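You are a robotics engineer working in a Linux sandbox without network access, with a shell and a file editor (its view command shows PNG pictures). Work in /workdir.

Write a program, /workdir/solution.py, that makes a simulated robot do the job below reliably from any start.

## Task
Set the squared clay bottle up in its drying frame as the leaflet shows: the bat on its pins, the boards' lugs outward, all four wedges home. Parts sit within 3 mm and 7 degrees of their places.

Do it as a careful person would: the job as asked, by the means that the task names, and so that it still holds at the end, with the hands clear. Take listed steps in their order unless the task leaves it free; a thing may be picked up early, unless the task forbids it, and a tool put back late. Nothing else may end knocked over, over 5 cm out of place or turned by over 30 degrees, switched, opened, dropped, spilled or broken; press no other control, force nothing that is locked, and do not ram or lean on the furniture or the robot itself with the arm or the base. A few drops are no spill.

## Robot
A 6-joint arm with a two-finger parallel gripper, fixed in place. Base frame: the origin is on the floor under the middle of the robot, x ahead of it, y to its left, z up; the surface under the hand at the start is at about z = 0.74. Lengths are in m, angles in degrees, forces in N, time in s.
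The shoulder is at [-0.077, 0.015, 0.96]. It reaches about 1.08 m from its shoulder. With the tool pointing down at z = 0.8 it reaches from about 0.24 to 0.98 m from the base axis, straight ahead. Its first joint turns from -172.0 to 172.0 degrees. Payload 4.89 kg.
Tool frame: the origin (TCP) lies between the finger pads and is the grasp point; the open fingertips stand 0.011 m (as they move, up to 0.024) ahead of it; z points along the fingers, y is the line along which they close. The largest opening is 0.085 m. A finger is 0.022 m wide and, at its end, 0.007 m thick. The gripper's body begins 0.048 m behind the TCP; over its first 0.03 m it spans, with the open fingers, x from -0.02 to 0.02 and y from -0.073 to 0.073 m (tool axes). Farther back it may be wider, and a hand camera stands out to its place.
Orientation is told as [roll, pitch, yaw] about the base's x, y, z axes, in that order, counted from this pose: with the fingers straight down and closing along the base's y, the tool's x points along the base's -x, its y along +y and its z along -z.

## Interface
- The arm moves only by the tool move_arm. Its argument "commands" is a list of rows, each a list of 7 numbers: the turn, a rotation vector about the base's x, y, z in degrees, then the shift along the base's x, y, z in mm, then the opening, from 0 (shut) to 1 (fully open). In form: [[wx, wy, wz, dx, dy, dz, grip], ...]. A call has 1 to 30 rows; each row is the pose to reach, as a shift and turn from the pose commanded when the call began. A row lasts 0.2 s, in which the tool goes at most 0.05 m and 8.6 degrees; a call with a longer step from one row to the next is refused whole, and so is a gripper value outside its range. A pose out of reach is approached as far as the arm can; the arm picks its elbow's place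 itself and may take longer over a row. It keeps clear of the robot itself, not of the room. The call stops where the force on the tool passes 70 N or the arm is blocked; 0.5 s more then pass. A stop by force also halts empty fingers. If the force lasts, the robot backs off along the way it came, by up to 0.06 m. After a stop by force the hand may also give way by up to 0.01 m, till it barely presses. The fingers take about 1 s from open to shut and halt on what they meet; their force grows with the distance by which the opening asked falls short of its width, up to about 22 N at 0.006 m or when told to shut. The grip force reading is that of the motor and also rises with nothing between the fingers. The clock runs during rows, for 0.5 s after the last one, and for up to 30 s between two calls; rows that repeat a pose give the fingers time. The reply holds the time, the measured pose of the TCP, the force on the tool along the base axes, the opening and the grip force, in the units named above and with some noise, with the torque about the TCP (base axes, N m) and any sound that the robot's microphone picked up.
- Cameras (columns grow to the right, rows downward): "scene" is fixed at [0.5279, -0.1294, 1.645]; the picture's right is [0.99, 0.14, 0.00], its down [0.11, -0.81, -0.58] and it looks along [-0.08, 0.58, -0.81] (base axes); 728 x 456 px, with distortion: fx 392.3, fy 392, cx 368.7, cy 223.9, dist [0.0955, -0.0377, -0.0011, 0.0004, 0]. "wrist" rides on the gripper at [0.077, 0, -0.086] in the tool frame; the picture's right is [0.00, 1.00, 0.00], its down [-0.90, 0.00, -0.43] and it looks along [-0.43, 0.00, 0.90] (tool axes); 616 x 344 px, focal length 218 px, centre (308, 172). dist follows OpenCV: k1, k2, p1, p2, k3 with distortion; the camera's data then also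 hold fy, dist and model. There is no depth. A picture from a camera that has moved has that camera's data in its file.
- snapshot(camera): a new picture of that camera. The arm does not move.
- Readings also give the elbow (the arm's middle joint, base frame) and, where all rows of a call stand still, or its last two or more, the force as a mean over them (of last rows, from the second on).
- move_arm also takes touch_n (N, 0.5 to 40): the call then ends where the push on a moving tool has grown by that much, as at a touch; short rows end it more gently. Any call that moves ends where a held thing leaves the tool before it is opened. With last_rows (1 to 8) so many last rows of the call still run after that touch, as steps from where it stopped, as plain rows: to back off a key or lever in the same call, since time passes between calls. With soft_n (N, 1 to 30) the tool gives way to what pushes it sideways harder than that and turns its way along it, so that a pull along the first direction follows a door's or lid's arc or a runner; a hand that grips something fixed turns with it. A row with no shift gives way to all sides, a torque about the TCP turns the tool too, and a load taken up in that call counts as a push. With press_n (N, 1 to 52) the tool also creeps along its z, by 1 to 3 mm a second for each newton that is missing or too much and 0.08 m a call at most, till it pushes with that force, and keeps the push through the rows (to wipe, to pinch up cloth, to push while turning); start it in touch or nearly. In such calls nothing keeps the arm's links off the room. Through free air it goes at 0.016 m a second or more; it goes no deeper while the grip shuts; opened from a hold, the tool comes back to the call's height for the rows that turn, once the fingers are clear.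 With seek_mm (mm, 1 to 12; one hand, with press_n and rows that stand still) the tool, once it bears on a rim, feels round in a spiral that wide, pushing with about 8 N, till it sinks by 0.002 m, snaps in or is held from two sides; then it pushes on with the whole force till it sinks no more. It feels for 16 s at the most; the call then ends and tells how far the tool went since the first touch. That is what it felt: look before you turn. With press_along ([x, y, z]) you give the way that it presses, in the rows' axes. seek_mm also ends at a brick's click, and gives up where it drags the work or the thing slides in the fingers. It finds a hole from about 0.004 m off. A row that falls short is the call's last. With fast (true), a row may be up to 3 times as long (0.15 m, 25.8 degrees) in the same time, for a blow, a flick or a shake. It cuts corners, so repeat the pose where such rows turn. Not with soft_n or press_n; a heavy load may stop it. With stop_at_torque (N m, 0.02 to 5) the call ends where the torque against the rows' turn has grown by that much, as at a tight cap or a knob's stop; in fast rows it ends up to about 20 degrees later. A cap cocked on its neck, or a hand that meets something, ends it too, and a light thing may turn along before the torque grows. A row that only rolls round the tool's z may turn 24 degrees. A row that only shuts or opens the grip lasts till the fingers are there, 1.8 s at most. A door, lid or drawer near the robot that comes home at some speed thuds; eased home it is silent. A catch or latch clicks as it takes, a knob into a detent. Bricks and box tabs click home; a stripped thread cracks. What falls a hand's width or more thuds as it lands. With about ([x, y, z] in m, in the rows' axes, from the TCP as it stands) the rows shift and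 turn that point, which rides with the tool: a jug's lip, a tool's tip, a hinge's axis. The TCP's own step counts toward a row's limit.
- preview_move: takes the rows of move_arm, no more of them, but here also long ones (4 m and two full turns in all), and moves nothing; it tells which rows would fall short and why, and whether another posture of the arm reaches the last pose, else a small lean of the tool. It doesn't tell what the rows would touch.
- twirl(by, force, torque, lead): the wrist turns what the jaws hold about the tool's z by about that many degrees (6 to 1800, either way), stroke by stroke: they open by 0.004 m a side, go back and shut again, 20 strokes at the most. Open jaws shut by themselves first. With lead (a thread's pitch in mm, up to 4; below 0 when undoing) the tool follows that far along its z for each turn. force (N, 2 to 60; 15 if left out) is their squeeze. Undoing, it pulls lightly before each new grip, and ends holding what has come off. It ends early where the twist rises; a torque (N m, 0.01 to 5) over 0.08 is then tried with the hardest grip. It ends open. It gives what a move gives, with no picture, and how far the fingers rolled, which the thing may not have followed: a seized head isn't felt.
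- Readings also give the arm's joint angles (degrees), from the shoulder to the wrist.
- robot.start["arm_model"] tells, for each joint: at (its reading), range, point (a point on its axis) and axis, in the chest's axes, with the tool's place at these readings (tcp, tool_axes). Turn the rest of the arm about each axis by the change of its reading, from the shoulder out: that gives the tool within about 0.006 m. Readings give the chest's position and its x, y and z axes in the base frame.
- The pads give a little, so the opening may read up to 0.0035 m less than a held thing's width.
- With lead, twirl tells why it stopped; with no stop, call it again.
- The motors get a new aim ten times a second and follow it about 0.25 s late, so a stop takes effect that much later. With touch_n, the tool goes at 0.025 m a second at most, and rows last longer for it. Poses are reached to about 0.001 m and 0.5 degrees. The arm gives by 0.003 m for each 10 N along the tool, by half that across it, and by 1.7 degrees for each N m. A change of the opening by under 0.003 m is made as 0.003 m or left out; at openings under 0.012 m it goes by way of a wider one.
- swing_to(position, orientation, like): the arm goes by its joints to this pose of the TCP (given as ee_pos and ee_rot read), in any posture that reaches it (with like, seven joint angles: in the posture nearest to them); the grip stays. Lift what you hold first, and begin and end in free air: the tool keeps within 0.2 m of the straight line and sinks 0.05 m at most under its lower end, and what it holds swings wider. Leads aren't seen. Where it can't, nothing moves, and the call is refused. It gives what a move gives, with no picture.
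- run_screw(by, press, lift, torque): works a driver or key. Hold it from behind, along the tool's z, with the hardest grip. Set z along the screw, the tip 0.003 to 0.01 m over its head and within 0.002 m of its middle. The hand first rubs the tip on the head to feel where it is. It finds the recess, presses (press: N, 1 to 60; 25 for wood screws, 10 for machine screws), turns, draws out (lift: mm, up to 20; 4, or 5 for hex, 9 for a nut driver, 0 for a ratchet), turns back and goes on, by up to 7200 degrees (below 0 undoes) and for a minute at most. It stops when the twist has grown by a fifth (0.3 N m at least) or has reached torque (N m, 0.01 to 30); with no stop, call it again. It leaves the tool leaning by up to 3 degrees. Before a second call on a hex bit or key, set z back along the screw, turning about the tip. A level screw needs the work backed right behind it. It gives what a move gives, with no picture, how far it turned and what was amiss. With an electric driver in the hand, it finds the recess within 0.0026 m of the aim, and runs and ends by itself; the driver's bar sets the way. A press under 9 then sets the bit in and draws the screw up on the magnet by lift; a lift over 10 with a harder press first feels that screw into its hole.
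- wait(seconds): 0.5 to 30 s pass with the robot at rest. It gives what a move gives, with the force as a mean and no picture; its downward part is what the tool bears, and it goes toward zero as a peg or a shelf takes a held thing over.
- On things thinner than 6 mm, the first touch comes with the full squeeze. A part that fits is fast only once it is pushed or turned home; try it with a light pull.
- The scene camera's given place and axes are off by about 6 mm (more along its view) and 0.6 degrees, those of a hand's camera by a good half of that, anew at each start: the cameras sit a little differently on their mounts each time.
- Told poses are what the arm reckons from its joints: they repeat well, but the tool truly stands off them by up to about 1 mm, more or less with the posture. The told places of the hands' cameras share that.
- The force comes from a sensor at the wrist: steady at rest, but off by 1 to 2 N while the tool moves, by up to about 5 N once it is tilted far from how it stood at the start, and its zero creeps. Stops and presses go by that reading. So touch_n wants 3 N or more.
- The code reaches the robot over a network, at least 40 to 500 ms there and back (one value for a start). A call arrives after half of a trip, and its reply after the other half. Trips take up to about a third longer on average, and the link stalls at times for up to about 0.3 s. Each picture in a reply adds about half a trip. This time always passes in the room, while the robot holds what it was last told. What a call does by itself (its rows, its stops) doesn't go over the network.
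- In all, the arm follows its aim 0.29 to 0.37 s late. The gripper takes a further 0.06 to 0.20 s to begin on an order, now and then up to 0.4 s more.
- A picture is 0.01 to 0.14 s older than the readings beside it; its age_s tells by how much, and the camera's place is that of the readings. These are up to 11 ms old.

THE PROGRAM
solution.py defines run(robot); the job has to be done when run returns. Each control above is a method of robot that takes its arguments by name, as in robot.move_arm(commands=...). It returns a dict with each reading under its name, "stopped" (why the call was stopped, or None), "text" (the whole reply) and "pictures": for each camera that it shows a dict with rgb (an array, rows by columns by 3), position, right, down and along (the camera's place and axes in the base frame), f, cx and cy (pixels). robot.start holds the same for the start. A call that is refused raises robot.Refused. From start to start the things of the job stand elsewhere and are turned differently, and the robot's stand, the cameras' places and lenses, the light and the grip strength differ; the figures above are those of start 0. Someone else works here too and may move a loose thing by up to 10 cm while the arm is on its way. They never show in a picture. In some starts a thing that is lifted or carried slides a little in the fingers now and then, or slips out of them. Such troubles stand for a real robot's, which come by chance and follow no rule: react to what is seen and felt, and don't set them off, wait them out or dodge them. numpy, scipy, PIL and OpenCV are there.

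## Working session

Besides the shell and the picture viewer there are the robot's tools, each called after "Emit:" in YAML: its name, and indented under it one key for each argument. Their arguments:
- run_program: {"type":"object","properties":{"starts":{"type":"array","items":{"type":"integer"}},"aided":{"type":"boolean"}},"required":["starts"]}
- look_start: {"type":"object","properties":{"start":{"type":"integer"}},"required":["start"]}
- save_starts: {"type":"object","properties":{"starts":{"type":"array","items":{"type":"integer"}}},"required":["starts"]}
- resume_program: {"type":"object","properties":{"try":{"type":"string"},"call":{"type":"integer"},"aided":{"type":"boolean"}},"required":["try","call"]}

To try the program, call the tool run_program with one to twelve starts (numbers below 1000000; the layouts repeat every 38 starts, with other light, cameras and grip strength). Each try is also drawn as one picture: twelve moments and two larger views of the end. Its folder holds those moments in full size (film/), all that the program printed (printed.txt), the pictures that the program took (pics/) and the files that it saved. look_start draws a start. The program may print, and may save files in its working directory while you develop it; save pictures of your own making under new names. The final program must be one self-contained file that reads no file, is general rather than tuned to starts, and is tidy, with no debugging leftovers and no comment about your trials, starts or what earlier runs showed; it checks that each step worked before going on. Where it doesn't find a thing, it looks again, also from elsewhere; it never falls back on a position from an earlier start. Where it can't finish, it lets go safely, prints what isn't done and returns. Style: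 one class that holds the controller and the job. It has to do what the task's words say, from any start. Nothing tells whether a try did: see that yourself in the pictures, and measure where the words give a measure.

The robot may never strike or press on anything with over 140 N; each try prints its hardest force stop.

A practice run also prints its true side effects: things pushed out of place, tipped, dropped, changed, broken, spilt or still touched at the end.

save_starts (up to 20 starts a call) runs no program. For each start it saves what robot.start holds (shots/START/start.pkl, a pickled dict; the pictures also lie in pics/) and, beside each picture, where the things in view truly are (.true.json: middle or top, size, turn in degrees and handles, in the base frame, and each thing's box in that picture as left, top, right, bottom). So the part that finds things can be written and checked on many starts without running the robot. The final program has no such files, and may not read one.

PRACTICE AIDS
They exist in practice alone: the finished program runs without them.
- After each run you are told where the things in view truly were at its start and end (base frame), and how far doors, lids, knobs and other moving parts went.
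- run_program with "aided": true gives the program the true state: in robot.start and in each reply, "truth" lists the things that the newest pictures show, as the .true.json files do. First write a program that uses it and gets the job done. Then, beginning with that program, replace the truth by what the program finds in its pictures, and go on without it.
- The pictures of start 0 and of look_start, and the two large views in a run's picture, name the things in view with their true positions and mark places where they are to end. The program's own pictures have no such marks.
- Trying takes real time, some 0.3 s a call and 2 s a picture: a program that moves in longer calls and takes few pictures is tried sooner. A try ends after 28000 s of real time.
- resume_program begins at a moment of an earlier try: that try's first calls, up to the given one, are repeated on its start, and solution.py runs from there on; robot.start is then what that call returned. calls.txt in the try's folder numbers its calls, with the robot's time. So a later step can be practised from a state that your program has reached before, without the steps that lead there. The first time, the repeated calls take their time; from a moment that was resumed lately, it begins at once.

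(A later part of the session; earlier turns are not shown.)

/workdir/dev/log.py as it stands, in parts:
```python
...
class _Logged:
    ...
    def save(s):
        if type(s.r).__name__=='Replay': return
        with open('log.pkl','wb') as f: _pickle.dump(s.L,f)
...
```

Emit:
run_program:
  starts: [3013,3014,3015,3016,3017,3018]

```text
start 3013: the program ran to its end; ended at 1491 s after 644 calls; force stops 0; side effects: none; picture: runs/038_start3013/film.png
truly, at the start (base frame, m): slotted bat middle [0.508, 0.674, 0.783], turned -32.0 degrees; squared clay bottle middle [0.753, 0.325, 0.815], turned 150.0 degrees; wooden collar middle [0.9, 0.461, 0.748], turned -57.0 degrees; drying board middle [0.486, 0.28, 0.746], turned 156.0 degrees; drying board middle [0.997, 0.299, 0.749], turned -175.0 degrees; drying board middle [0.943, 0.112, 0.746], turned 38.0 degrees; drying board middle [0.747, 0.533, 0.746], turned -68.0 degrees; red wedge middle [0.296, 0.726, 0.777], turned -45.0 degrees; red wedge middle [0.33, 0.76, 0.777], turned -45.0 degrees; red wedge middle [0.364, 0.793, 0.777], turned -45.0 degrees; red wedge middle [0.398, 0.827, 0.777], turned -45.0 degrees
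truly, at the end (base frame, m): slotted bat middle [0.587, 0.446, 0.798], turned -45.0 degrees; squared clay bottle middle [0.588, 0.446, 0.887], turned -135.0 degrees; wooden collar middle [0.589, 0.445, 0.894], turned 135.0 degrees; drying board middle [0.614, 0.473, 0.852], turned 135.0 degrees; drying board middle [0.614, 0.419, 0.852], turned 45.0 degrees; drying board middle [0.561, 0.472, 0.852], turned -135.0 degrees; drying board middle [0.561, 0.419, 0.852], turned -45.0 degrees; red wedge middle [0.62, 0.414, 0.895], turned 45.0 degrees; red wedge middle [0.621, 0.477, 0.895], turned 135.0 degrees; red wedge middle [0.556, 0.478, 0.895], turned -135.0 degrees; red wedge middle [0.556, 0.414, 0.895], turned -45.0 degrees; bat rest middle [0.508, 0.674, 0.755], turned -57.0 degrees
Trying again: the board slipped out of the fingers.
Trying again: the board slipped out of the fingers.
The drying frame is set up.

start 3014: the program ran to its end; ended at 1285 s after 551 calls; force stops 0; side effects: none; picture: runs/038_start3014/film.png
truly, at the start (base frame, m): slotted bat middle [0.294, 0.738, 0.783], turned -2.0 degrees; squared clay bottle middle [0.338, 0.342, 0.815], turned 48.0 degrees; wooden collar middle [0.654, 0.552, 0.748], turned -52.0 degrees; drying board middle [0.523, 0.105, 0.746], turned 113.0 degrees; drying board middle [0.381, 0.166, 0.746], turned -30.0 degrees; drying board middle [0.454, 0.386, 0.746], turned -87.0 degrees; drying board middle [0.606, 0.343, 0.766], turned -155.0 degrees; red wedge middle [0.008, 0.792, 0.777], turned -62.0 degrees; red wedge middle [0.05, 0.815, 0.777], turned -62.0 degrees; red wedge middle [0.092, 0.838, 0.777], turned -62.0 degrees; red wedge middle [0.134, 0.861, 0.777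], turned -62.0 degrees; board rack middle [0.654, 0.293, 0.753], turned -45.0 degrees
truly, at the end (base frame, m): slotted bat middle [0.375, 0.516, 0.798], turned -45.0 degrees; squared clay bottle middle [0.375, 0.516, 0.887], turned 135.0 degrees; wooden collar middle [0.376, 0.516, 0.894], turned 135.0 degrees; drying board middle [0.402, 0.543, 0.852], turned 135.0 degrees; drying board middle [0.349, 0.49, 0.852], turned -45.0 degrees; drying board middle [0.401, 0.489, 0.852], turned 45.0 degrees; drying board middle [0.348, 0.542, 0.852], turned -135.0 degrees; red wedge middle [0.408, 0.484, 0.895], turned 46.0 degrees; red wedge middle [0.407, 0.549, 0.895], turned 136.0 degrees; red wedge middle [0.343, 0.548, 0.895], turned -135.0 degrees; red wedge middle [0.344, 0.484, 0.895], turned -44.0 degrees; bat rest middle [0.294, 0.738, 0.755], turned -27.0 degrees
The drying frame is set up.

start 3015: the program ran to its end; ended at 1147 s after 542 calls; force stops 0; side effects: none; picture: runs/038_start3015/film.png
truly, at the start (base frame, m): slotted bat middle [0.35, 0.725, 0.783], turned -43.0 degrees; squared clay bottle middle [0.281, 0.409, 0.815], turned 133.0 degrees; wooden collar middle [0.6, 0.519, 0.748], turned -163.0 degrees; drying board middle [0.751, 0.448, 0.798], turned -113.0 degrees; drying board middle [0.643, 0.1, 0.749], turned 158.0 degrees; drying board middle [0.352, 0.305, 0.746], turned -92.0 degrees; drying board middle [0.475, 0.248, 0.746], turned -38.0 degrees; red wedge middle [0.062, 0.771, 0.777], turned -25.0 degrees; red wedge middle [0.082, 0.815, 0.777], turned -25.0 degrees; red wedge middle [0.103, 0.858, 0.777], turned -25.0 degrees; red wedge middle [0.123, 0.901, 0.777], turned -25.0 degrees
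truly, at the end (base frame, m): slotted bat middle [0.375, 0.517, 0.798], turned -45.0 degrees; squared clay bottle middle [0.375, 0.518, 0.887], turned -135.0 degrees; wooden collar middle [0.375, 0.517, 0.894], turned -45.0 degrees; drying board middle [0.401, 0.544, 0.852], turned 135.0 degrees; drying board middle [0.401, 0.49, 0.852], turned 45.0 degrees; drying board middle [0.348, 0.491, 0.852], turned -45.0 degrees; drying board middle [0.348, 0.544, 0.852], turned -135.0 degrees; red wedge middle [0.343, 0.485, 0.895], turned -45.0 degrees; red wedge middle [0.343, 0.549, 0.895], turned -135.0 degrees; red wedge middle [0.407, 0.485, 0.895], turned 45.0 degrees; red wedge middle [0.407, 0.549, 0.895], turned 135.0 degrees; bat rest middle [0.35, 0.725, 0.755], turned -68.0 degrees
Trying again: the wedge slipped out of the fingers.
The drying frame is set up.

start 3016: the program ran to its end; ended at 1288 s after 578 calls; force stops 0; side effects: none; picture: runs/038_start3016/film.png
truly, at the start (base frame, m): slotted bat middle [0.278, 0.56, 0.783], turned -21.0 degrees; squared clay bottle middle [0.496, 0.317, 0.815], turned 63.0 degrees; wooden collar middle [0.69, 0.4, 0.748], turned -52.0 degrees; drying board middle [0.815, 0.544, 0.746], turned 122.0 degrees; drying board middle [0.788, 0.107, 0.746], turned -50.0 degrees; drying board middle [0.515, 0.597, 0.746], turned 49.0 degrees; drying board middle [0.569, 0.194, 0.746], turned 5.0 degrees; red wedge middle [0.176, 0.711, 0.777], turned -12.0 degrees; red wedge middle [0.186, 0.757, 0.777], turned -12.0 degrees; red wedge middle [0.196, 0.804, 0.777], turned -12.0 degrees; red wedge middle [0.206, 0.851, 0.777], turned -12.0 degrees
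truly, at the end (base frame, m): slotted bat middle [0.446, 0.445, 0.798], turned -45.0 degrees; squared clay bottle middle [0.446, 0.445, 0.887], turned 135.0 degrees; wooden collar middle [0.447, 0.446, 0.894], turned 45.0 degrees; drying board middle [0.472, 0.419, 0.852], turned 45.0 degrees; drying board middle [0.42, 0.472, 0.852], turned -135.0 degrees; drying board middle [0.42, 0.418, 0.852], turned -45.0 degrees; drying board middle [0.473, 0.472, 0.852], turned 135.0 degrees; red wedge middle [0.414, 0.477, 0.895], turned -135.0 degrees; red wedge middle [0.479, 0.414, 0.895], turned 45.0 degrees; red wedge middle [0.415, 0.413, 0.895], turned -45.0 degrees; red wedge middle [0.478, 0.478, 0.895], turned 135.0 degrees; bat rest middle [0.278, 0.56, 0.755], turned -46.0 degrees; leaflet middle [0.626, 0.757, 0.873], turned -48.0 degrees
The drying frame is set up.

start 3017: the program ran to its end; ended at 1234 s after 552 calls; force stops 0; side effects: none; picture: runs/038_start3017/film.png
truly, at the start (base frame, m): slotted bat middle [0.262, 0.703, 0.783], turned -21.0 degrees; squared clay bottle middle [0.371, 0.421, 0.815], turned 37.0 degrees; wooden collar middle [0.689, 0.531, 0.748], turned -52.0 degrees; drying board middle [0.506, 0.462, 0.746], turned 87.0 degrees; drying board middle [0.76, 0.45, 0.749], turned -102.0 degrees; drying board middle [0.43, 0.27, 0.746], turned 12.0 degrees; drying board middle [0.697, 0.132, 0.746], turned -6.0 degrees; red wedge middle [0.101, 0.82, 0.777], turned -32.0 degrees; red wedge middle [0.127, 0.86, 0.777], turned -32.0 degrees; red wedge middle [0.152, 0.901, 0.777], turned -32.0 degrees; red wedge middle [0.178, 0.941, 0.777], turned -32.0 degrees
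truly, at the end (base frame, m): slotted bat middle [0.411, 0.552, 0.798], turned -45.0 degrees; squared clay bottle middle [0.411, 0.552, 0.887], turned -45.0 degrees; wooden collar middle [0.412, 0.551, 0.894], turned 135.0 degrees; drying board middle [0.385, 0.525, 0.852], turned -45.0 degrees; drying board middle [0.437, 0.525, 0.852], turned 45.0 degrees; drying board middle [0.385, 0.579, 0.852], turned -135.0 degrees; drying board middle [0.438, 0.579, 0.852], turned 135.0 degrees; red wedge middle [0.444, 0.519, 0.895], turned 45.0 degrees; red wedge middle [0.444, 0.584, 0.895], turned 135.0 degrees; red wedge middle [0.38, 0.584, 0.895], turned -135.0 degrees; red wedge middle [0.381, 0.519, 0.895], turned -44.0 degrees; bat rest middle [0.262, 0.703, 0.755], turned -46.0 degrees; leaflet middle [0.509, 0.907, 0.873], turned -56.0 degrees
The drying frame is set up.

start 3018: the program ran to its end; ended at 1082 s after 501 calls; force stops 0; side effects: none; picture: runs/038_start3018/film.png
truly, at the start (base frame, m): slotted bat middle [0.369, 0.665, 0.783], turned -53.0 degrees; squared clay bottle middle [0.563, 0.292, 0.815], turned 11.0 degrees; wooden collar middle [0.734, 0.528, 0.748], turned 94.0 degrees; drying board middle [0.578, 0.083, 0.798], turned 61.0 degrees; drying board middle [0.899, 0.385, 0.746], turned 18.0 degrees; drying board middle [0.638, 0.393, 0.746], turned 107.0 degrees; drying board middle [0.573, 0.172, 0.746], turned 138.0 degrees; red wedge middle [0.137, 0.745, 0.777], turned -46.0 degrees; red wedge middle [0.172, 0.778, 0.777], turned -46.0 degrees; red wedge middle [0.206, 0.811, 0.777], turned -46.0 degrees; red wedge middle [0.241, 0.844, 0.777], turned -46.0 degrees; board rack middle [0.76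, 0.258, 0.753], turned -45.0 degrees
truly, at the end (base frame, m): slotted bat middle [0.481, 0.481, 0.798], turned -45.0 degrees; squared clay bottle middle [0.481, 0.482, 0.887], turned 135.0 degrees; wooden collar middle [0.481, 0.481, 0.894], turned 135.0 degrees; drying board middle [0.507, 0.508, 0.852], turned 135.0 degrees; drying board middle [0.507, 0.455, 0.852], turned 45.0 degrees; drying board middle [0.454, 0.508, 0.852], turned -135.0 degrees; drying board middle [0.454, 0.455, 0.852], turned -45.0 degrees; red wedge middle [0.449, 0.513, 0.895], turned -135.0 degrees; red wedge middle [0.449, 0.449, 0.895], turned -45.0 degrees; red wedge middle [0.513, 0.448, 0.895], turned 45.0 degrees; red wedge middle [0.513, 0.512, 0.895], turned 134.0 degrees; bat rest middle [0.369, 0.665, 0.755], turned -78.0 degrees
The drying frame is set up.
```

View /workdir/runs/038_start3016/film.png

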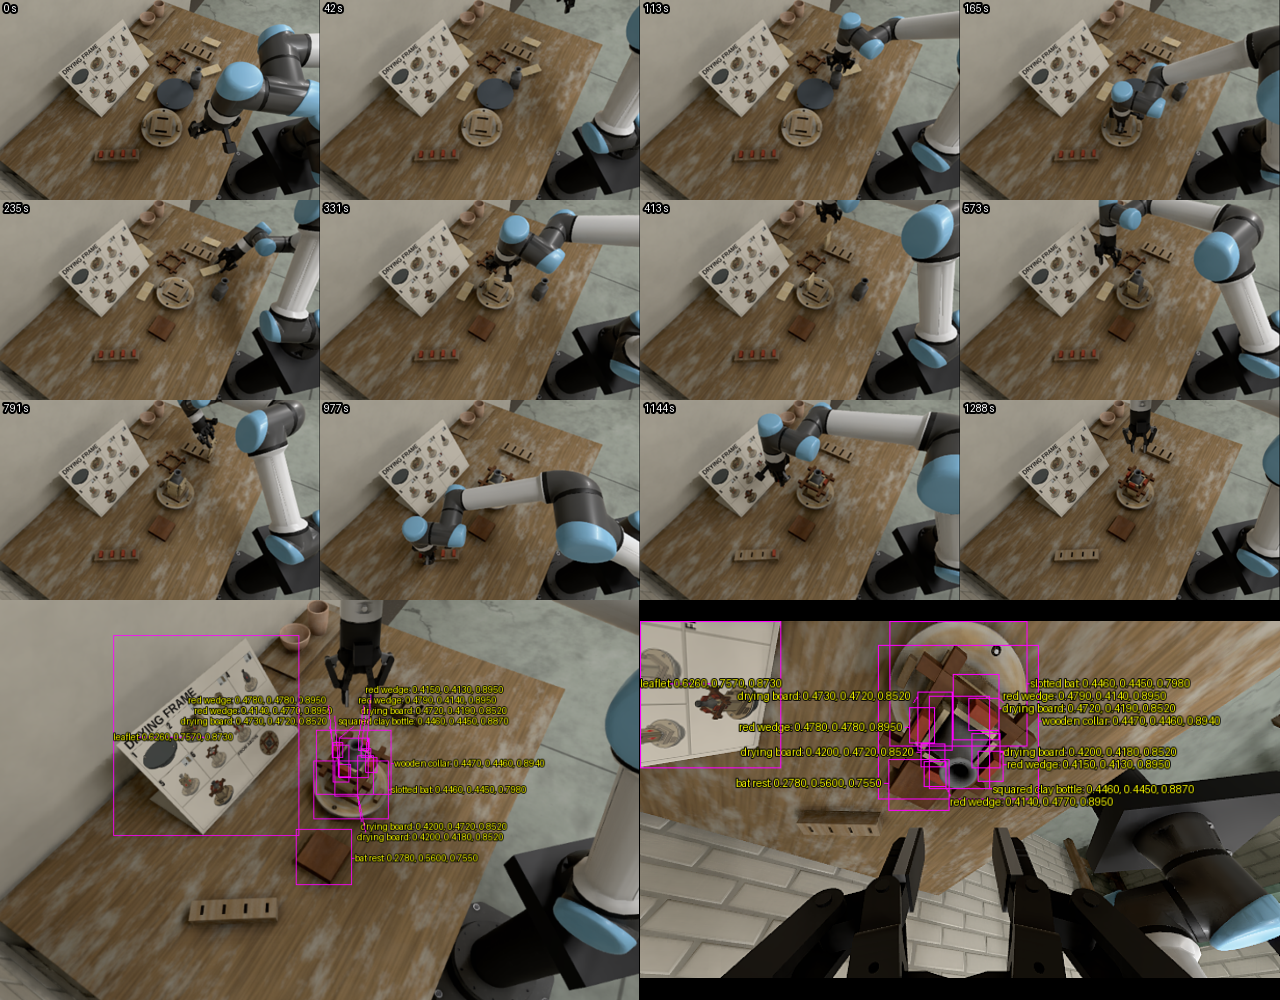

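```bash
cd /workdir && ls runs/038_start3016 runs/038_start3016/film
```

```text
runs/038_start3016:
calls.txt
film
film.png
pics
printed.txt
solution.py

runs/038_start3016/film:
00_0s.png
01_42s.png
02_113s.png
03_165s.png
04_235s.png
05_331s.png
06_413s.png
07_573s.png
08_791s.png
09_977s.png
10_1144s.png
11_1288s.png
```

```bash
cd /workdir && for s in 3013 3014 3015 3016 3017 3018; do ls runs/038_start$s/pics | grep wrist.png | tail -2; done; python - <<'E'
import glob, numpy as np
from PIL import Image, ImageDraw
tiles=[]
for run,s in [('037',x) for x in range(3007,3013)]+[('038',x) for x in range(3013,3019)]:
    f=sorted(glob.glob(f'runs/{run}_start{s}/pics/*wrist.png'), key=lambda p:int(p.split('/')[-1].split('_')[0]))[-1]
    im=Image.open(f).convert('RGB')
    c=im.crop((198,0,418,220)).resize((400,400),Image.LANCZOS)
    ImageDraw.Draw(c).text((4,4),str(s),fill=(255,255,0))
    tiles.append(c)
W=Image.new('RGB',(1600,1200))
for i,t in enumerate(tiles): W.paste(t,((i%4)*400,(i//4)*400))
W.save('w/ends_037_038.png')
E
```

```text
697_wrist.png
699_wrist.png
602_wrist.png
604_wrist.png
590_wrist.png
592_wrist.png
630_wrist.png
632_wrist.png
602_wrist.png
604_wrist.png
548_wrist.png
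550_wrist.png
```

View /workdir/w/ends_037_038.png

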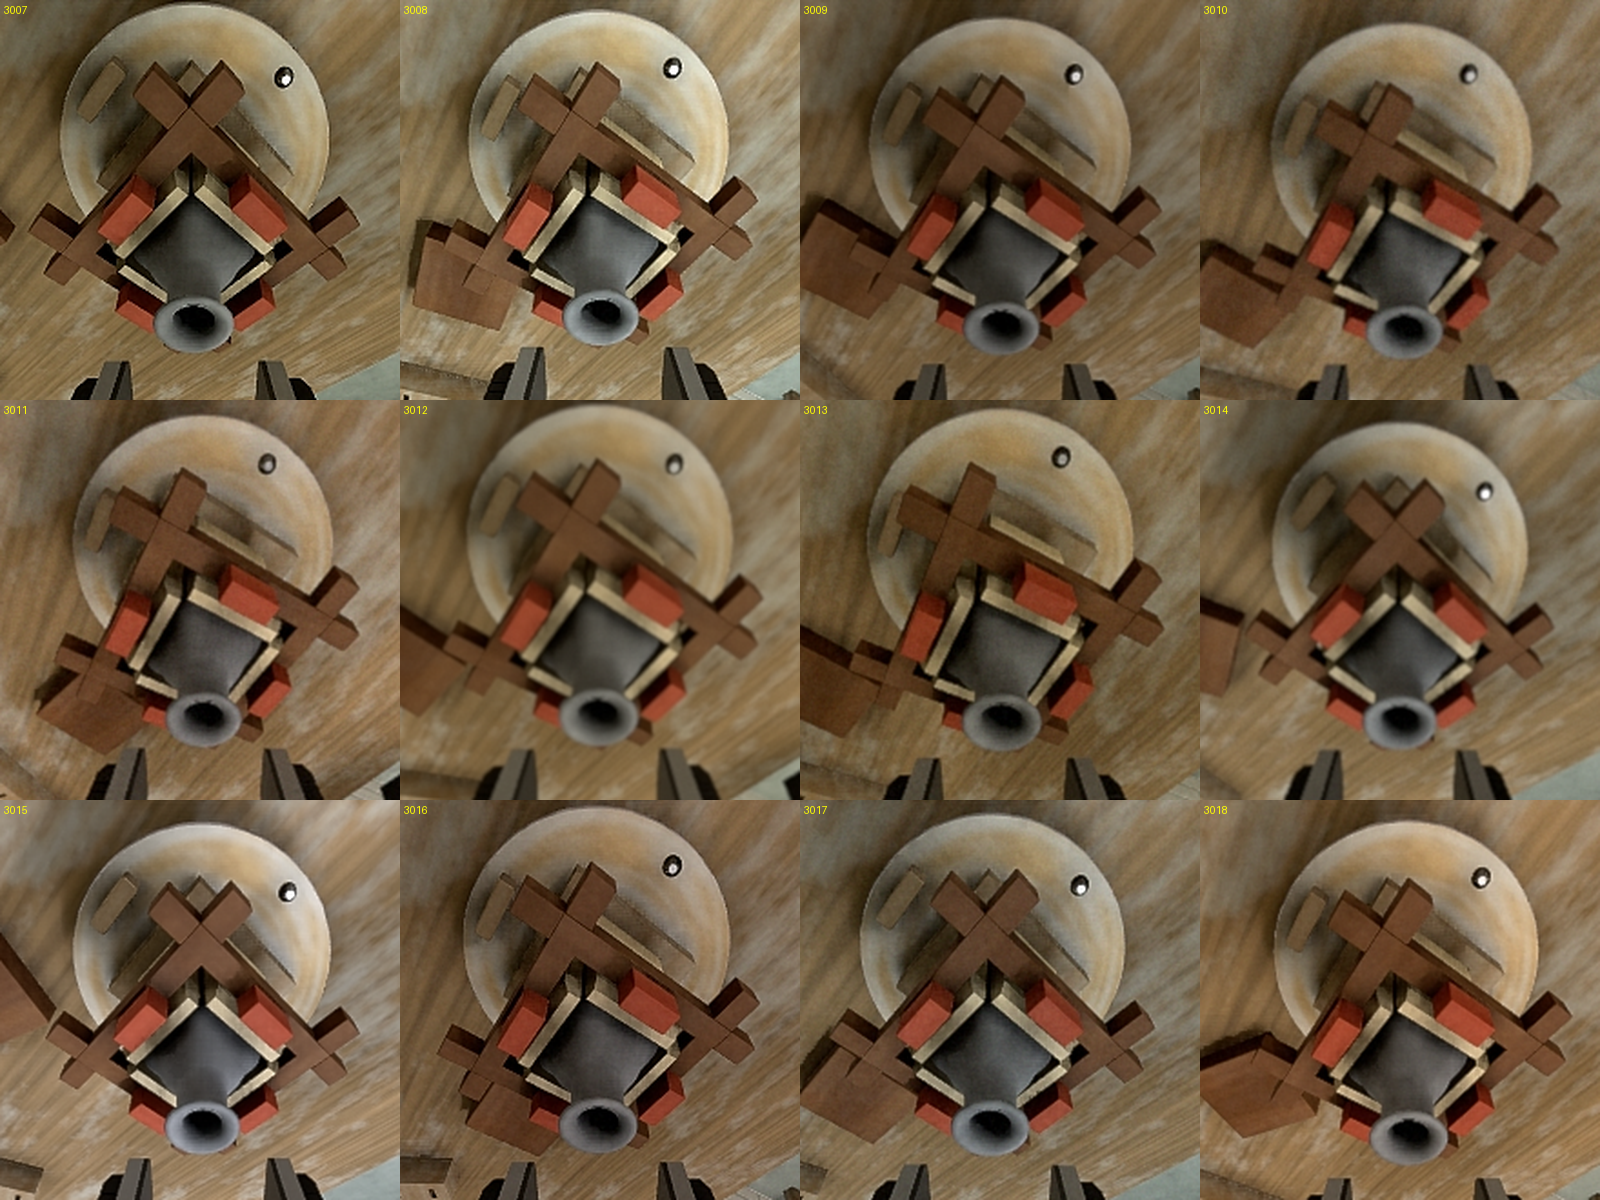

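Emit:
run_program:
  starts: [3019,3020,3021,3022,3023,3024]

```text
start 3019: the program ran to its end; ended at 1395 s after 642 calls; force stops 0; side effects: none; picture: runs/039_start3019/film.png
truly, at the start (base frame, m): slotted bat middle [0.588, 0.189, 0.783], turned -90.0 degrees; squared clay bottle middle [0.424, -0.117, 0.815], turned -48.0 degrees; wooden collar middle [0.842, -0.191, 0.748], turned 53.0 degrees; drying board middle [0.809, -0.393, 0.746], turned -2.0 degrees; drying board middle [0.432, -0.298, 0.746], turned 130.0 degrees; drying board middle [0.616, -0.226, 0.746], turned -47.0 degrees; drying board middle [0.395, -0.412, 0.746], turned -100.0 degrees; red wedge middle [0.497, 0.383, 0.777], turned -102.0 degrees; red wedge middle [0.544, 0.372, 0.777], turned -102.0 degrees; red wedge middle [0.591, 0.362, 0.777], turned -102.0 degrees; red wedge middle [0.637, 0.352, 0.777], turned -102.0 degrees; wedge rack middle [0.574, 0.366, 0.762], turned -102.0 degrees
truly, at the end (base frame, m): slotted bat middle [0.58, -0.05, 0.798], turned -90.0 degrees; squared clay bottle middle [0.58, -0.05, 0.887], turned 0.0 degrees; wooden collar middle [0.58, -0.051, 0.894], turned -90.0 degrees; drying board middle [0.542, -0.049, 0.852], turned -90.0 degrees; drying board middle [0.581, -0.013, 0.852], turned -180.0 degrees; drying board middle [0.618, -0.05, 0.852], turned 89.0 degrees; drying board middle [0.58, -0.088, 0.852], turned 0.0 degrees; red wedge middle [0.58, -0.096, 0.895], turned 0.0 degrees; red wedge middle [0.534, -0.052, 0.895], turned -89.0 degrees; red wedge middle [0.58, -0.005, 0.895], turned -180.0 degrees; red wedge middle [0.625, -0.051, 0.895], turned 90.0 degrees; bat rest middle [0.588, 0.189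, 0.755], turned -115.0 degrees
Trying again: the board slipped out of the fingers.
Trying again: the board slipped out of the fingers.
Trying again: the wedge slipped out of the fingers.
The drying frame is set up.

start 3020: the program ran to its end; ended at 1066 s after 500 calls; force stops 0; side effects: none; picture: runs/039_start3020/film.png
truly, at the start (base frame, m): slotted bat middle [0.347, 0.845, 0.783], turned -44.0 degrees; squared clay bottle middle [0.427, 0.284, 0.815], turned -82.0 degrees; wooden collar middle [0.672, 0.564, 0.748], turned -22.0 degrees; drying board middle [0.583, 0.389, 0.746], turned 37.0 degrees; drying board middle [0.829, 0.332, 0.798], turned -49.0 degrees; drying board middle [0.367, 0.419, 0.746], turned 123.0 degrees; drying board middle [0.708, 0.163, 0.746], turned 104.0 degrees; red wedge middle [0.027, 0.772, 0.777], turned -58.0 degrees; red wedge middle [0.067, 0.797, 0.777], turned -58.0 degrees; red wedge middle [0.108, 0.822, 0.777], turned -58.0 degrees; red wedge middle [0.148, 0.847, 0.777], turned -58.0 degrees; board rack middle [0.725, 0.364, 0.753], turned -45.0 degrees
truly, at the end (base frame, m): slotted bat middle [0.446, 0.587, 0.798], turned -45.0 degrees; squared clay bottle middle [0.446, 0.588, 0.887], turned 45.0 degrees; wooden collar middle [0.447, 0.587, 0.894], turned -135.0 degrees; drying board middle [0.419, 0.561, 0.852], turned -45.0 degrees; drying board middle [0.473, 0.614, 0.852], turned 135.0 degrees; drying board middle [0.472, 0.56, 0.852], turned 45.0 degrees; drying board middle [0.419, 0.613, 0.852], turned -135.0 degrees; red wedge middle [0.479, 0.618, 0.895], turned 135.0 degrees; red wedge middle [0.414, 0.619, 0.895], turned -135.0 degrees; red wedge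 middle [0.415, 0.555, 0.895], turned -45.0 degrees; red wedge middle [0.478, 0.555, 0.895], turned 45.0 degrees; bat rest middle [0.347, 0.845, 0.755], turned -69.0 degrees
The drying frame is set up.

start 3021: the program ran to its end; ended at 1072 s after 509 calls; force stops 0; side effects: none; picture: runs/039_start3021/film.png
truly, at the start (base frame, m): slotted bat middle [0.426, 0.643, 0.783], turned -52.0 degrees; squared clay bottle middle [0.361, 0.47, 0.815], turned 92.0 degrees; wooden collar middle [0.712, 0.483, 0.748], turned -5.0 degrees; drying board middle [0.503, 0.297, 0.798], turned 81.0 degrees; drying board middle [0.753, 0.305, 0.746], turned 134.0 degrees; drying board middle [0.665, 0.39, 0.754], turned -60.0 degrees; drying board middle [0.44, 0.181, 0.746], turned -14.0 degrees; red wedge middle [0.158, 0.637, 0.777], turned -18.0 degrees; red wedge middle [0.173, 0.683, 0.777], turned -18.0 degrees; red wedge middle [0.187, 0.728, 0.777], turned -18.0 degrees; red wedge middle [0.202, 0.774, 0.777], turned -18.0 degrees; wedge rack middle [0.182, 0.712, 0.762], turned -18.0 degrees
truly, at the end (base frame, m): slotted bat middle [0.517, 0.445, 0.798], turned -45.0 degrees; squared clay bottle middle [0.517, 0.445, 0.887], turned -135.0 degrees; wooden collar middle [0.518, 0.445, 0.894], turned 45.0 degrees; drying board middle [0.544, 0.472, 0.852], turned 135.0 degrees; drying board middle [0.49, 0.419, 0.852], turned -45.0 degrees; drying board middle [0.543, 0.419, 0.852], turned 45.0 degrees; drying board middle [0.491, 0.472, 0.852], turned -135.0 degrees; red wedge middle [0.55, 0.414, 0.895], turned 45.0 degrees; red wedge middle [0.486, 0.413, 0.895], turned -45.0 degrees; red wedge middle [0.55, 0.477, 0.895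], turned 135.0 degrees; red wedge middle [0.486, 0.477, 0.895], turned -135.0 degrees; bat rest middle [0.426, 0.643, 0.755], turned -77.0 degrees
The drying frame is set up.

start 3022: the program ran to its end; ended at 1282 s after 518 calls; force stops 0; side effects: none; picture: runs/039_start3022/film.png
truly, at the start (base frame, m): slotted bat middle [0.231, 0.576, 0.783], turned -43.0 degrees; squared clay bottle middle [0.383, 0.272, 0.815], turned 46.0 degrees; wooden collar middle [0.662, 0.532, 0.748], turned 176.0 degrees; drying board middle [0.668, 0.042, 0.749], turned -157.0 degrees; drying board middle [0.502, 0.137, 0.746], turned 142.0 degrees; drying board middle [0.813, 0.22, 0.746], turned 115.0 degrees; drying board middle [0.413, 0.124, 0.749], turned 166.0 degrees; red wedge middle [0.086, 0.65, 0.777], turned -36.0 degrees; red wedge middle [0.114, 0.689, 0.777], turned -36.0 degrees; red wedge middle [0.142, 0.728, 0.777], turned -36.0 degrees; red wedge middle [0.17, 0.767, 0.777], turned -36.0 degrees
truly, at the end (base frame, m): slotted bat middle [0.41, 0.48, 0.798], turned -45.0 degrees; squared clay bottle middle [0.411, 0.48, 0.887], turned 134.0 degrees; wooden collar middle [0.41, 0.481, 0.894], turned -135.0 degrees; drying board middle [0.383, 0.507, 0.852], turned -135.0 degrees; drying board middle [0.437, 0.507, 0.852], turned 134.0 degrees; drying board middle [0.437, 0.454, 0.852], turned 44.0 degrees; drying board middle [0.383, 0.453, 0.852], turned -45.0 degrees; red wedge middle [0.442, 0.513, 0.895], turned 134.0 degrees; red wedge middle [0.442, 0.448, 0.895], turned 44.0 degrees; red wedge middle [0.377, 0.449, 0.895], turned -45.0 degrees; red wedge middle [0.378, 0.512, 0.895], turned -135.0 degrees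; bat rest middle [0.231, 0.576, 0.755], turned -68.0 degrees
The drying frame is set up.

start 3023: the program ran to its end; ended at 1372 s after 650 calls; force stops 0; side effects: none; picture: runs/039_start3023/film.png
truly, at the start (base frame, m): slotted bat middle [0.299, 0.617, 0.783], turned -29.0 degrees; squared clay bottle middle [0.394, 0.249, 0.815], turned 168.0 degrees; wooden collar middle [0.697, 0.382, 0.748], turned -46.0 degrees; drying board middle [0.478, 0.174, 0.746], turned 134.0 degrees; drying board middle [0.556, 0.077, 0.746], turned -104.0 degrees; drying board middle [0.84, 0.437, 0.746], turned -129.0 degrees; drying board middle [0.656, 0.532, 0.746], turned -7.0 degrees; red wedge middle [0.083, 0.709, 0.777], turned -58.0 degrees; red wedge middle [0.124, 0.734, 0.777], turned -58.0 degrees; red wedge middle [0.164, 0.759, 0.777], turned -58.0 degrees; red wedge middle [0.205, 0.784, 0.777], turned -58.0 degrees; wedge rack middle [0.15, 0.75, 0.762], turned -58.0 degrees
truly, at the end (base frame, m): slotted bat middle [0.444, 0.445, 0.798], turned -45.0 degrees; squared clay bottle middle [0.444, 0.446, 0.887], turned -46.0 degrees; wooden collar middle [0.444, 0.445, 0.894], turned -135.0 degrees; drying board middle [0.47, 0.418, 0.852], turned 45.0 degrees; drying board middle [0.47, 0.472, 0.852], turned 135.0 degrees; drying board middle [0.417, 0.472, 0.852], turned -135.0 degrees; drying board middle [0.417, 0.418, 0.852], turned -45.0 degrees; red wedge middle [0.412, 0.413, 0.895], turned -45.0 degrees; red wedge middle [0.476, 0.477, 0.895], turned 135.0 degrees; red wedge middle [0.412, 0.477, 0.895], turned -135.0 degrees; red wedge middle [0.475, 0.413, 0.895], turned 45.0 degrees; bat rest middle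 [0.299, 0.617, 0.755], turned -54.0 degrees
Trying again: the bat slipped out of the fingers.
Trying again: the board slipped out of the fingers.
Trying again: the board slipped out of the fingers.
The drying frame is set up.

start 3024: the program ran to its end; ended at 1045 s after 497 calls; force stops 0; side effects: none; picture: runs/039_start3024/film.png
truly, at the start (base frame, m): slotted bat middle [0.291, 0.631, 0.783], turned -34.0 degrees; squared clay bottle middle [0.46, 0.237, 0.815], turned -112.0 degrees; wooden collar middle [0.737, 0.518, 0.748], turned -83.0 degrees; drying board middle [0.743, 0.252, 0.806], turned -35.0 degrees; drying board middle [0.58, 0.349, 0.746], turned 157.0 degrees; drying board middle [0.554, 0.171, 0.746], turned 74.0 degrees; drying board middle [0.722, 0.093, 0.798], turned 46.0 degrees; red wedge middle [0.154, 0.706, 0.777], turned -19.0 degrees; red wedge middle [0.169, 0.751, 0.777], turned -19.0 degrees; red wedge middle [0.185, 0.796, 0.777], turned -19.0 degrees; red wedge middle [0.2, 0.842, 0.777], turned -19.0 degrees; wedge rack middle [0.179, 0.78, 0.762], turned -19.0 degrees
truly, at the end (base frame, m): slotted bat middle [0.48, 0.48, 0.798], turned -45.0 degrees; squared clay bottle middle [0.48, 0.48, 0.887], turned 44.0 degrees; wooden collar middle [0.481, 0.479, 0.894], turned -45.0 degrees; drying board middle [0.507, 0.506, 0.852], turned 135.0 degrees; drying board middle [0.507, 0.454, 0.852], turned 45.0 degrees; drying board middle [0.453, 0.506, 0.852], turned -136.0 degrees; drying board middle [0.454, 0.453, 0.852], turned -45.0 degrees; red wedge middle [0.449, 0.447, 0.895], turned -45.0 degrees; red wedge middle [0.448, 0.512, 0.895], turned -136.0 degrees; red wedge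 middle [0.512, 0.447, 0.895], turned 45.0 degrees; red wedge middle [0.513, 0.511, 0.895], turned 135.0 degrees; bat rest middle [0.291, 0.631, 0.755], turned -59.0 degrees
The drying frame is set up.
```

```bash
cd /workdir && df -h /workdir | tail -1 && du -sh runs
```

```text
/dev/vda        252G   10G   72G  13% /
8.4G	runs
```

Emit:
run_program:
  starts: [3025,3026,3027,3028,3029,3030]

```text
start 3025: the program ran to its end; ended at 1068 s after 499 calls; force stops 0; side effects: none; picture: runs/040_start3025/film.png
truly, at the start (base frame, m): slotted bat middle [0.378, 0.706, 0.783], turned -51.0 degrees; squared clay bottle middle [0.474, 0.315, 0.815], turned -173.0 degrees; wooden collar middle [0.685, 0.466, 0.748], turned -44.0 degrees; drying board middle [0.843, 0.329, 0.749], turned 138.0 degrees; drying board middle [0.605, 0.266, 0.769], turned -135.0 degrees; drying board middle [0.595, 0.586, 0.746], turned 59.0 degrees; drying board middle [0.813, 0.214, 0.746], turned -43.0 degrees; red wedge middle [0.05, 0.739, 0.777], turned -76.0 degrees; red wedge middle [0.097, 0.751, 0.777], turned -76.0 degrees; red wedge middle [0.143, 0.762, 0.777], turned -76.0 degrees; red wedge middle [0.19, 0.774, 0.777], turned -76.0 degrees
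truly, at the end (base frame, m): slotted bat middle [0.445, 0.516, 0.798], turned -45.0 degrees; squared clay bottle middle [0.446, 0.516, 0.887], turned -45.0 degrees; wooden collar middle [0.446, 0.516, 0.894], turned -135.0 degrees; drying board middle [0.472, 0.489, 0.852], turned 45.0 degrees; drying board middle [0.472, 0.543, 0.852], turned 135.0 degrees; drying board middle [0.419, 0.49, 0.852], turned -45.0 degrees; drying board middle [0.419, 0.544, 0.852], turned -135.0 degrees; red wedge middle [0.478, 0.485, 0.895], turned 45.0 degrees; red wedge middle [0.414, 0.484, 0.895], turned -45.0 degrees; red wedge middle [0.478, 0.548, 0.895], turned 135.0 degrees; red wedge middle [0.413, 0.548, 0.895], turned -135.0 degrees; bat rest middle [0.378, 0.706, 0.755], turned -76.0 degrees
The drying frame is set up.

start 3026: the program ran to its end; ended at 1335 s after 593 calls; force stops 0; side effects: none; picture: runs/040_start3026/film.png
truly, at the start (base frame, m): slotted bat middle [0.395, 0.681, 0.783], turned -29.0 degrees; squared clay bottle middle [0.781, 0.124, 0.815], turned -149.0 degrees; wooden collar middle [0.822, 0.569, 0.748], turned 70.0 degrees; drying board middle [0.465, 0.404, 0.746], turned 125.0 degrees; drying board middle [0.984, 0.445, 0.746], turned 22.0 degrees; drying board middle [0.614, 0.329, 0.746], turned 7.0 degrees; drying board middle [0.689, 0.471, 0.746], turned -124.0 degrees; red wedge middle [0.216, 0.769, 0.777], turned -48.0 degrees; red wedge middle [0.252, 0.801, 0.777], turned -48.0 degrees; red wedge middle [0.288, 0.833, 0.777], turned -48.0 degrees; red wedge middle [0.324, 0.865, 0.777], turned -48.0 degrees
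truly, at the end (base frame, m): slotted bat middle [0.552, 0.552, 0.798], turned -45.0 degrees; squared clay bottle middle [0.552, 0.552, 0.887], turned -45.0 degrees; wooden collar middle [0.553, 0.551, 0.894], turned 135.0 degrees; drying board middle [0.525, 0.578, 0.852], turned -135.0 degrees; drying board middle [0.579, 0.525, 0.852], turned 45.0 degrees; drying board middle [0.579, 0.579, 0.852], turned 135.0 degrees; drying board middle [0.526, 0.525, 0.852], turned -45.0 degrees; red wedge middle [0.521, 0.52, 0.895], turned -45.0 degrees; red wedge middle [0.585, 0.52, 0.895], turned 46.0 degrees; red wedge middle [0.584, 0.584, 0.895], turned 135.0 degrees; red wedge middle [0.52, 0.583, 0.895], turned -135.0 degrees; bat rest middle [0.395, 0.681, 0.755], turned -54.0 degrees; leaflet middle [0.641, 0.9, 0.873], turned -54.0 degrees
The drying frame is set up.

start 3027: the program ran to its end; ended at 1242 s after 560 calls; force stops 0; side effects: none; picture: runs/040_start3027/film.png
truly, at the start (base frame, m): slotted bat middle [0.427, 0.625, 0.783], turned -35.0 degrees; squared clay bottle middle [0.608, 0.519, 0.815], turned -13.0 degrees; wooden collar middle [0.803, 0.432, 0.748], turned 72.0 degrees; drying board middle [0.589, 0.267, 0.746], turned 158.0 degrees; drying board middle [0.812, -0.017, 0.746], turned 121.0 degrees; drying board middle [0.93, 0.297, 0.746], turned -90.0 degrees; drying board middle [0.84, 0.018, 0.764], turned -64.0 degrees; red wedge middle [0.178, 0.621, 0.777], turned -28.0 degrees; red wedge middle [0.2, 0.663, 0.777], turned -28.0 degrees; red wedge middle [0.223, 0.706, 0.777], turned -28.0 degrees; red wedge middle [0.245, 0.748, 0.777], turned -28.0 degrees
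truly, at the end (base frame, m): slotted bat middle [0.516, 0.375, 0.798], turned -45.0 degrees; squared clay bottle middle [0.516, 0.375, 0.887], turned 44.0 degrees; wooden collar middle [0.517, 0.375, 0.894], turned 135.0 degrees; drying board middle [0.543, 0.348, 0.852], turned 45.0 degrees; drying board middle [0.49, 0.348, 0.852], turned -46.0 degrees; drying board middle [0.543, 0.401, 0.852], turned 134.0 degrees; drying board middle [0.489, 0.401, 0.852], turned -136.0 degrees; red wedge middle [0.549, 0.407, 0.895], turned 135.0 degrees; red wedge middle [0.549, 0.343, 0.895], turned 45.0 degrees; red wedge middle [0.485, 0.343, 0.895], turned -46.0 degrees; red wedge middle [0.485, 0.407, 0.895], turned -135.0 degrees; bat rest middle [0.427, 0.625, 0.755], turned -60.0 degrees
The drying frame is set up.

start 3028: the program ran to its end; ended at 1155 s after 530 calls; force stops 0; side effects: none; picture: runs/040_start3028/film.png
truly, at the start (base frame, m): slotted bat middle [0.434, 0.601, 0.783], turned -31.0 degrees; squared clay bottle middle [0.353, 0.404, 0.815], turned -134.0 degrees; wooden collar middle [0.771, 0.431, 0.748], turned 54.0 degrees; drying board middle [0.766, 0.024, 0.798], turned -145.0 degrees; drying board middle [0.521, 0.155, 0.746], turned 17.0 degrees; drying board middle [0.94, 0.358, 0.746], turned 82.0 degrees; drying board middle [0.656, 0.307, 0.746], turned -43.0 degrees; red wedge middle [0.24, 0.706, 0.777], turned -44.0 degrees; red wedge middle [0.274, 0.741, 0.777], turned -44.0 degrees; red wedge middle [0.307, 0.775, 0.777], turned -44.0 degrees; red wedge middle [0.341, 0.809, 0.777], turned -44.0 degrees
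truly, at the end (base frame, m): slotted bat middle [0.552, 0.411, 0.798], turned -45.0 degrees; squared clay bottle middle [0.552, 0.41, 0.887], turned -45.0 degrees; wooden collar middle [0.553, 0.411, 0.894], turned 135.0 degrees; drying board middle [0.578, 0.438, 0.852], turned 135.0 degrees; drying board middle [0.525, 0.438, 0.852], turned -134.0 degrees; drying board middle [0.578, 0.384, 0.852], turned 45.0 degrees; drying board middle [0.525, 0.384, 0.852], turned -45.0 degrees; red wedge middle [0.584, 0.379, 0.895], turned 45.0 degrees; red wedge middle [0.52, 0.378, 0.895], turned -45.0 degrees; red wedge middle [0.584, 0.442, 0.895], turned 135.0 degrees; red wedge middle [0.52, 0.443, 0.895], turned -135.0 degrees; bat rest middle [0.434, 0.601, 0.755], turned -56.0 degrees
The drying frame is set up.

start 3029: the program ran to its end; ended at 1650 s after 789 calls; force stops 0; side effects: none; picture: runs/040_start3029/film.png
truly, at the start (base frame, m): slotted bat middle [0.453, 0.757, 0.783], turned -24.0 degrees; squared clay bottle middle [0.657, 0.679, 0.815], turned 21.0 degrees; wooden collar middle [0.814, 0.529, 0.748], turned -31.0 degrees; drying board middle [0.735, 0.137, 0.749], turned 161.0 degrees; drying board middle [0.674, 0.364, 0.798], turned -42.0 degrees; drying board middle [0.813, 0.139, 0.749], turned 150.0 degrees; drying board middle [0.446, 0.282, 0.746], turned 76.0 degrees; red wedge middle [0.136, 0.746, 0.777], turned -61.0 degrees; red wedge middle [0.177, 0.769, 0.777], turned -61.0 degrees; red wedge middle [0.219, 0.793, 0.777], turned -61.0 degrees; red wedge middle [0.261, 0.816, 0.777], turned -61.0 degrees
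truly, at the end (base frame, m): slotted bat middle [0.552, 0.552, 0.798], turned -45.0 degrees; squared clay bottle middle [0.552, 0.552, 0.887], turned -45.0 degrees; wooden collar middle [0.553, 0.552, 0.894], turned 135.0 degrees; drying board middle [0.526, 0.525, 0.852], turned -45.0 degrees; drying board middle [0.579, 0.578, 0.852], turned 135.0 degrees; drying board middle [0.579, 0.525, 0.852], turned 45.0 degrees; drying board middle [0.526, 0.578, 0.852], turned -135.0 degrees; red wedge middle [0.585, 0.52, 0.895], turned 45.0 degrees; red wedge middle [0.584, 0.584, 0.895], turned 135.0 degrees; red wedge middle [0.521, 0.584, 0.895], turned -135.0 degrees; red wedge middle [0.521, 0.52, 0.895], turned -45.0 degrees; bat rest middle [0.453, 0.757, 0.755], turned -48.0 degrees
The drying frame is set up.

start 3030: the program ran to its end; ended at 1395 s after 605 calls; force stops 0; side effects: none; picture: runs/040_start3030/film.png
truly, at the start (base frame, m): slotted bat middle [0.278, 0.741, 0.783], turned -35.0 degrees; squared clay bottle middle [0.545, 0.398, 0.815], turned 116.0 degrees; wooden collar middle [0.688, 0.591, 0.748], turned -179.0 degrees; drying board middle [0.317, 0.447, 0.746], turned -2.0 degrees; drying board middle [0.588, 0.094, 0.76], turned 66.0 degrees; drying board middle [0.505, 0.215, 0.749], turned -159.0 degrees; drying board middle [0.6, 0.128, 0.746], turned -24.0 degrees; red wedge middle [0.013, 0.773, 0.777], turned -52.0 degrees; red wedge middle [0.051, 0.803, 0.777], turned -52.0 degrees; red wedge middle [0.089, 0.832, 0.777], turned -52.0 degrees; red wedge middle [0.126, 0.862, 0.777], turned -52.0 degrees
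truly, at the end (base frame, m): slotted bat middle [0.411, 0.552, 0.798], turned -45.0 degrees; squared clay bottle middle [0.41, 0.552, 0.887], turned -135.0 degrees; wooden collar middle [0.411, 0.552, 0.894], turned 45.0 degrees; drying board middle [0.437, 0.525, 0.852], turned 45.0 degrees; drying board middle [0.438, 0.579, 0.852], turned 135.0 degrees; drying board middle [0.384, 0.526, 0.852], turned -45.0 degrees; drying board middle [0.385, 0.579, 0.852], turned -135.0 degrees; red wedge middle [0.442, 0.52, 0.895], turned 45.0 degrees; red wedge middle [0.444, 0.584, 0.895], turned 135.0 degrees; red wedge middle [0.379, 0.584, 0.895], turned -135.0 degrees; red wedge middle [0.379, 0.52, 0.895], turned -45.0 degrees; bat rest middle [0.278, 0.741, 0.755], turned -60.0 degrees
Trying again: the bat slipped out of the fingers.
Trying again: the board slipped out of the fingers.
Trying again: the board slipped out of the fingers.
The drying frame is set up.
```

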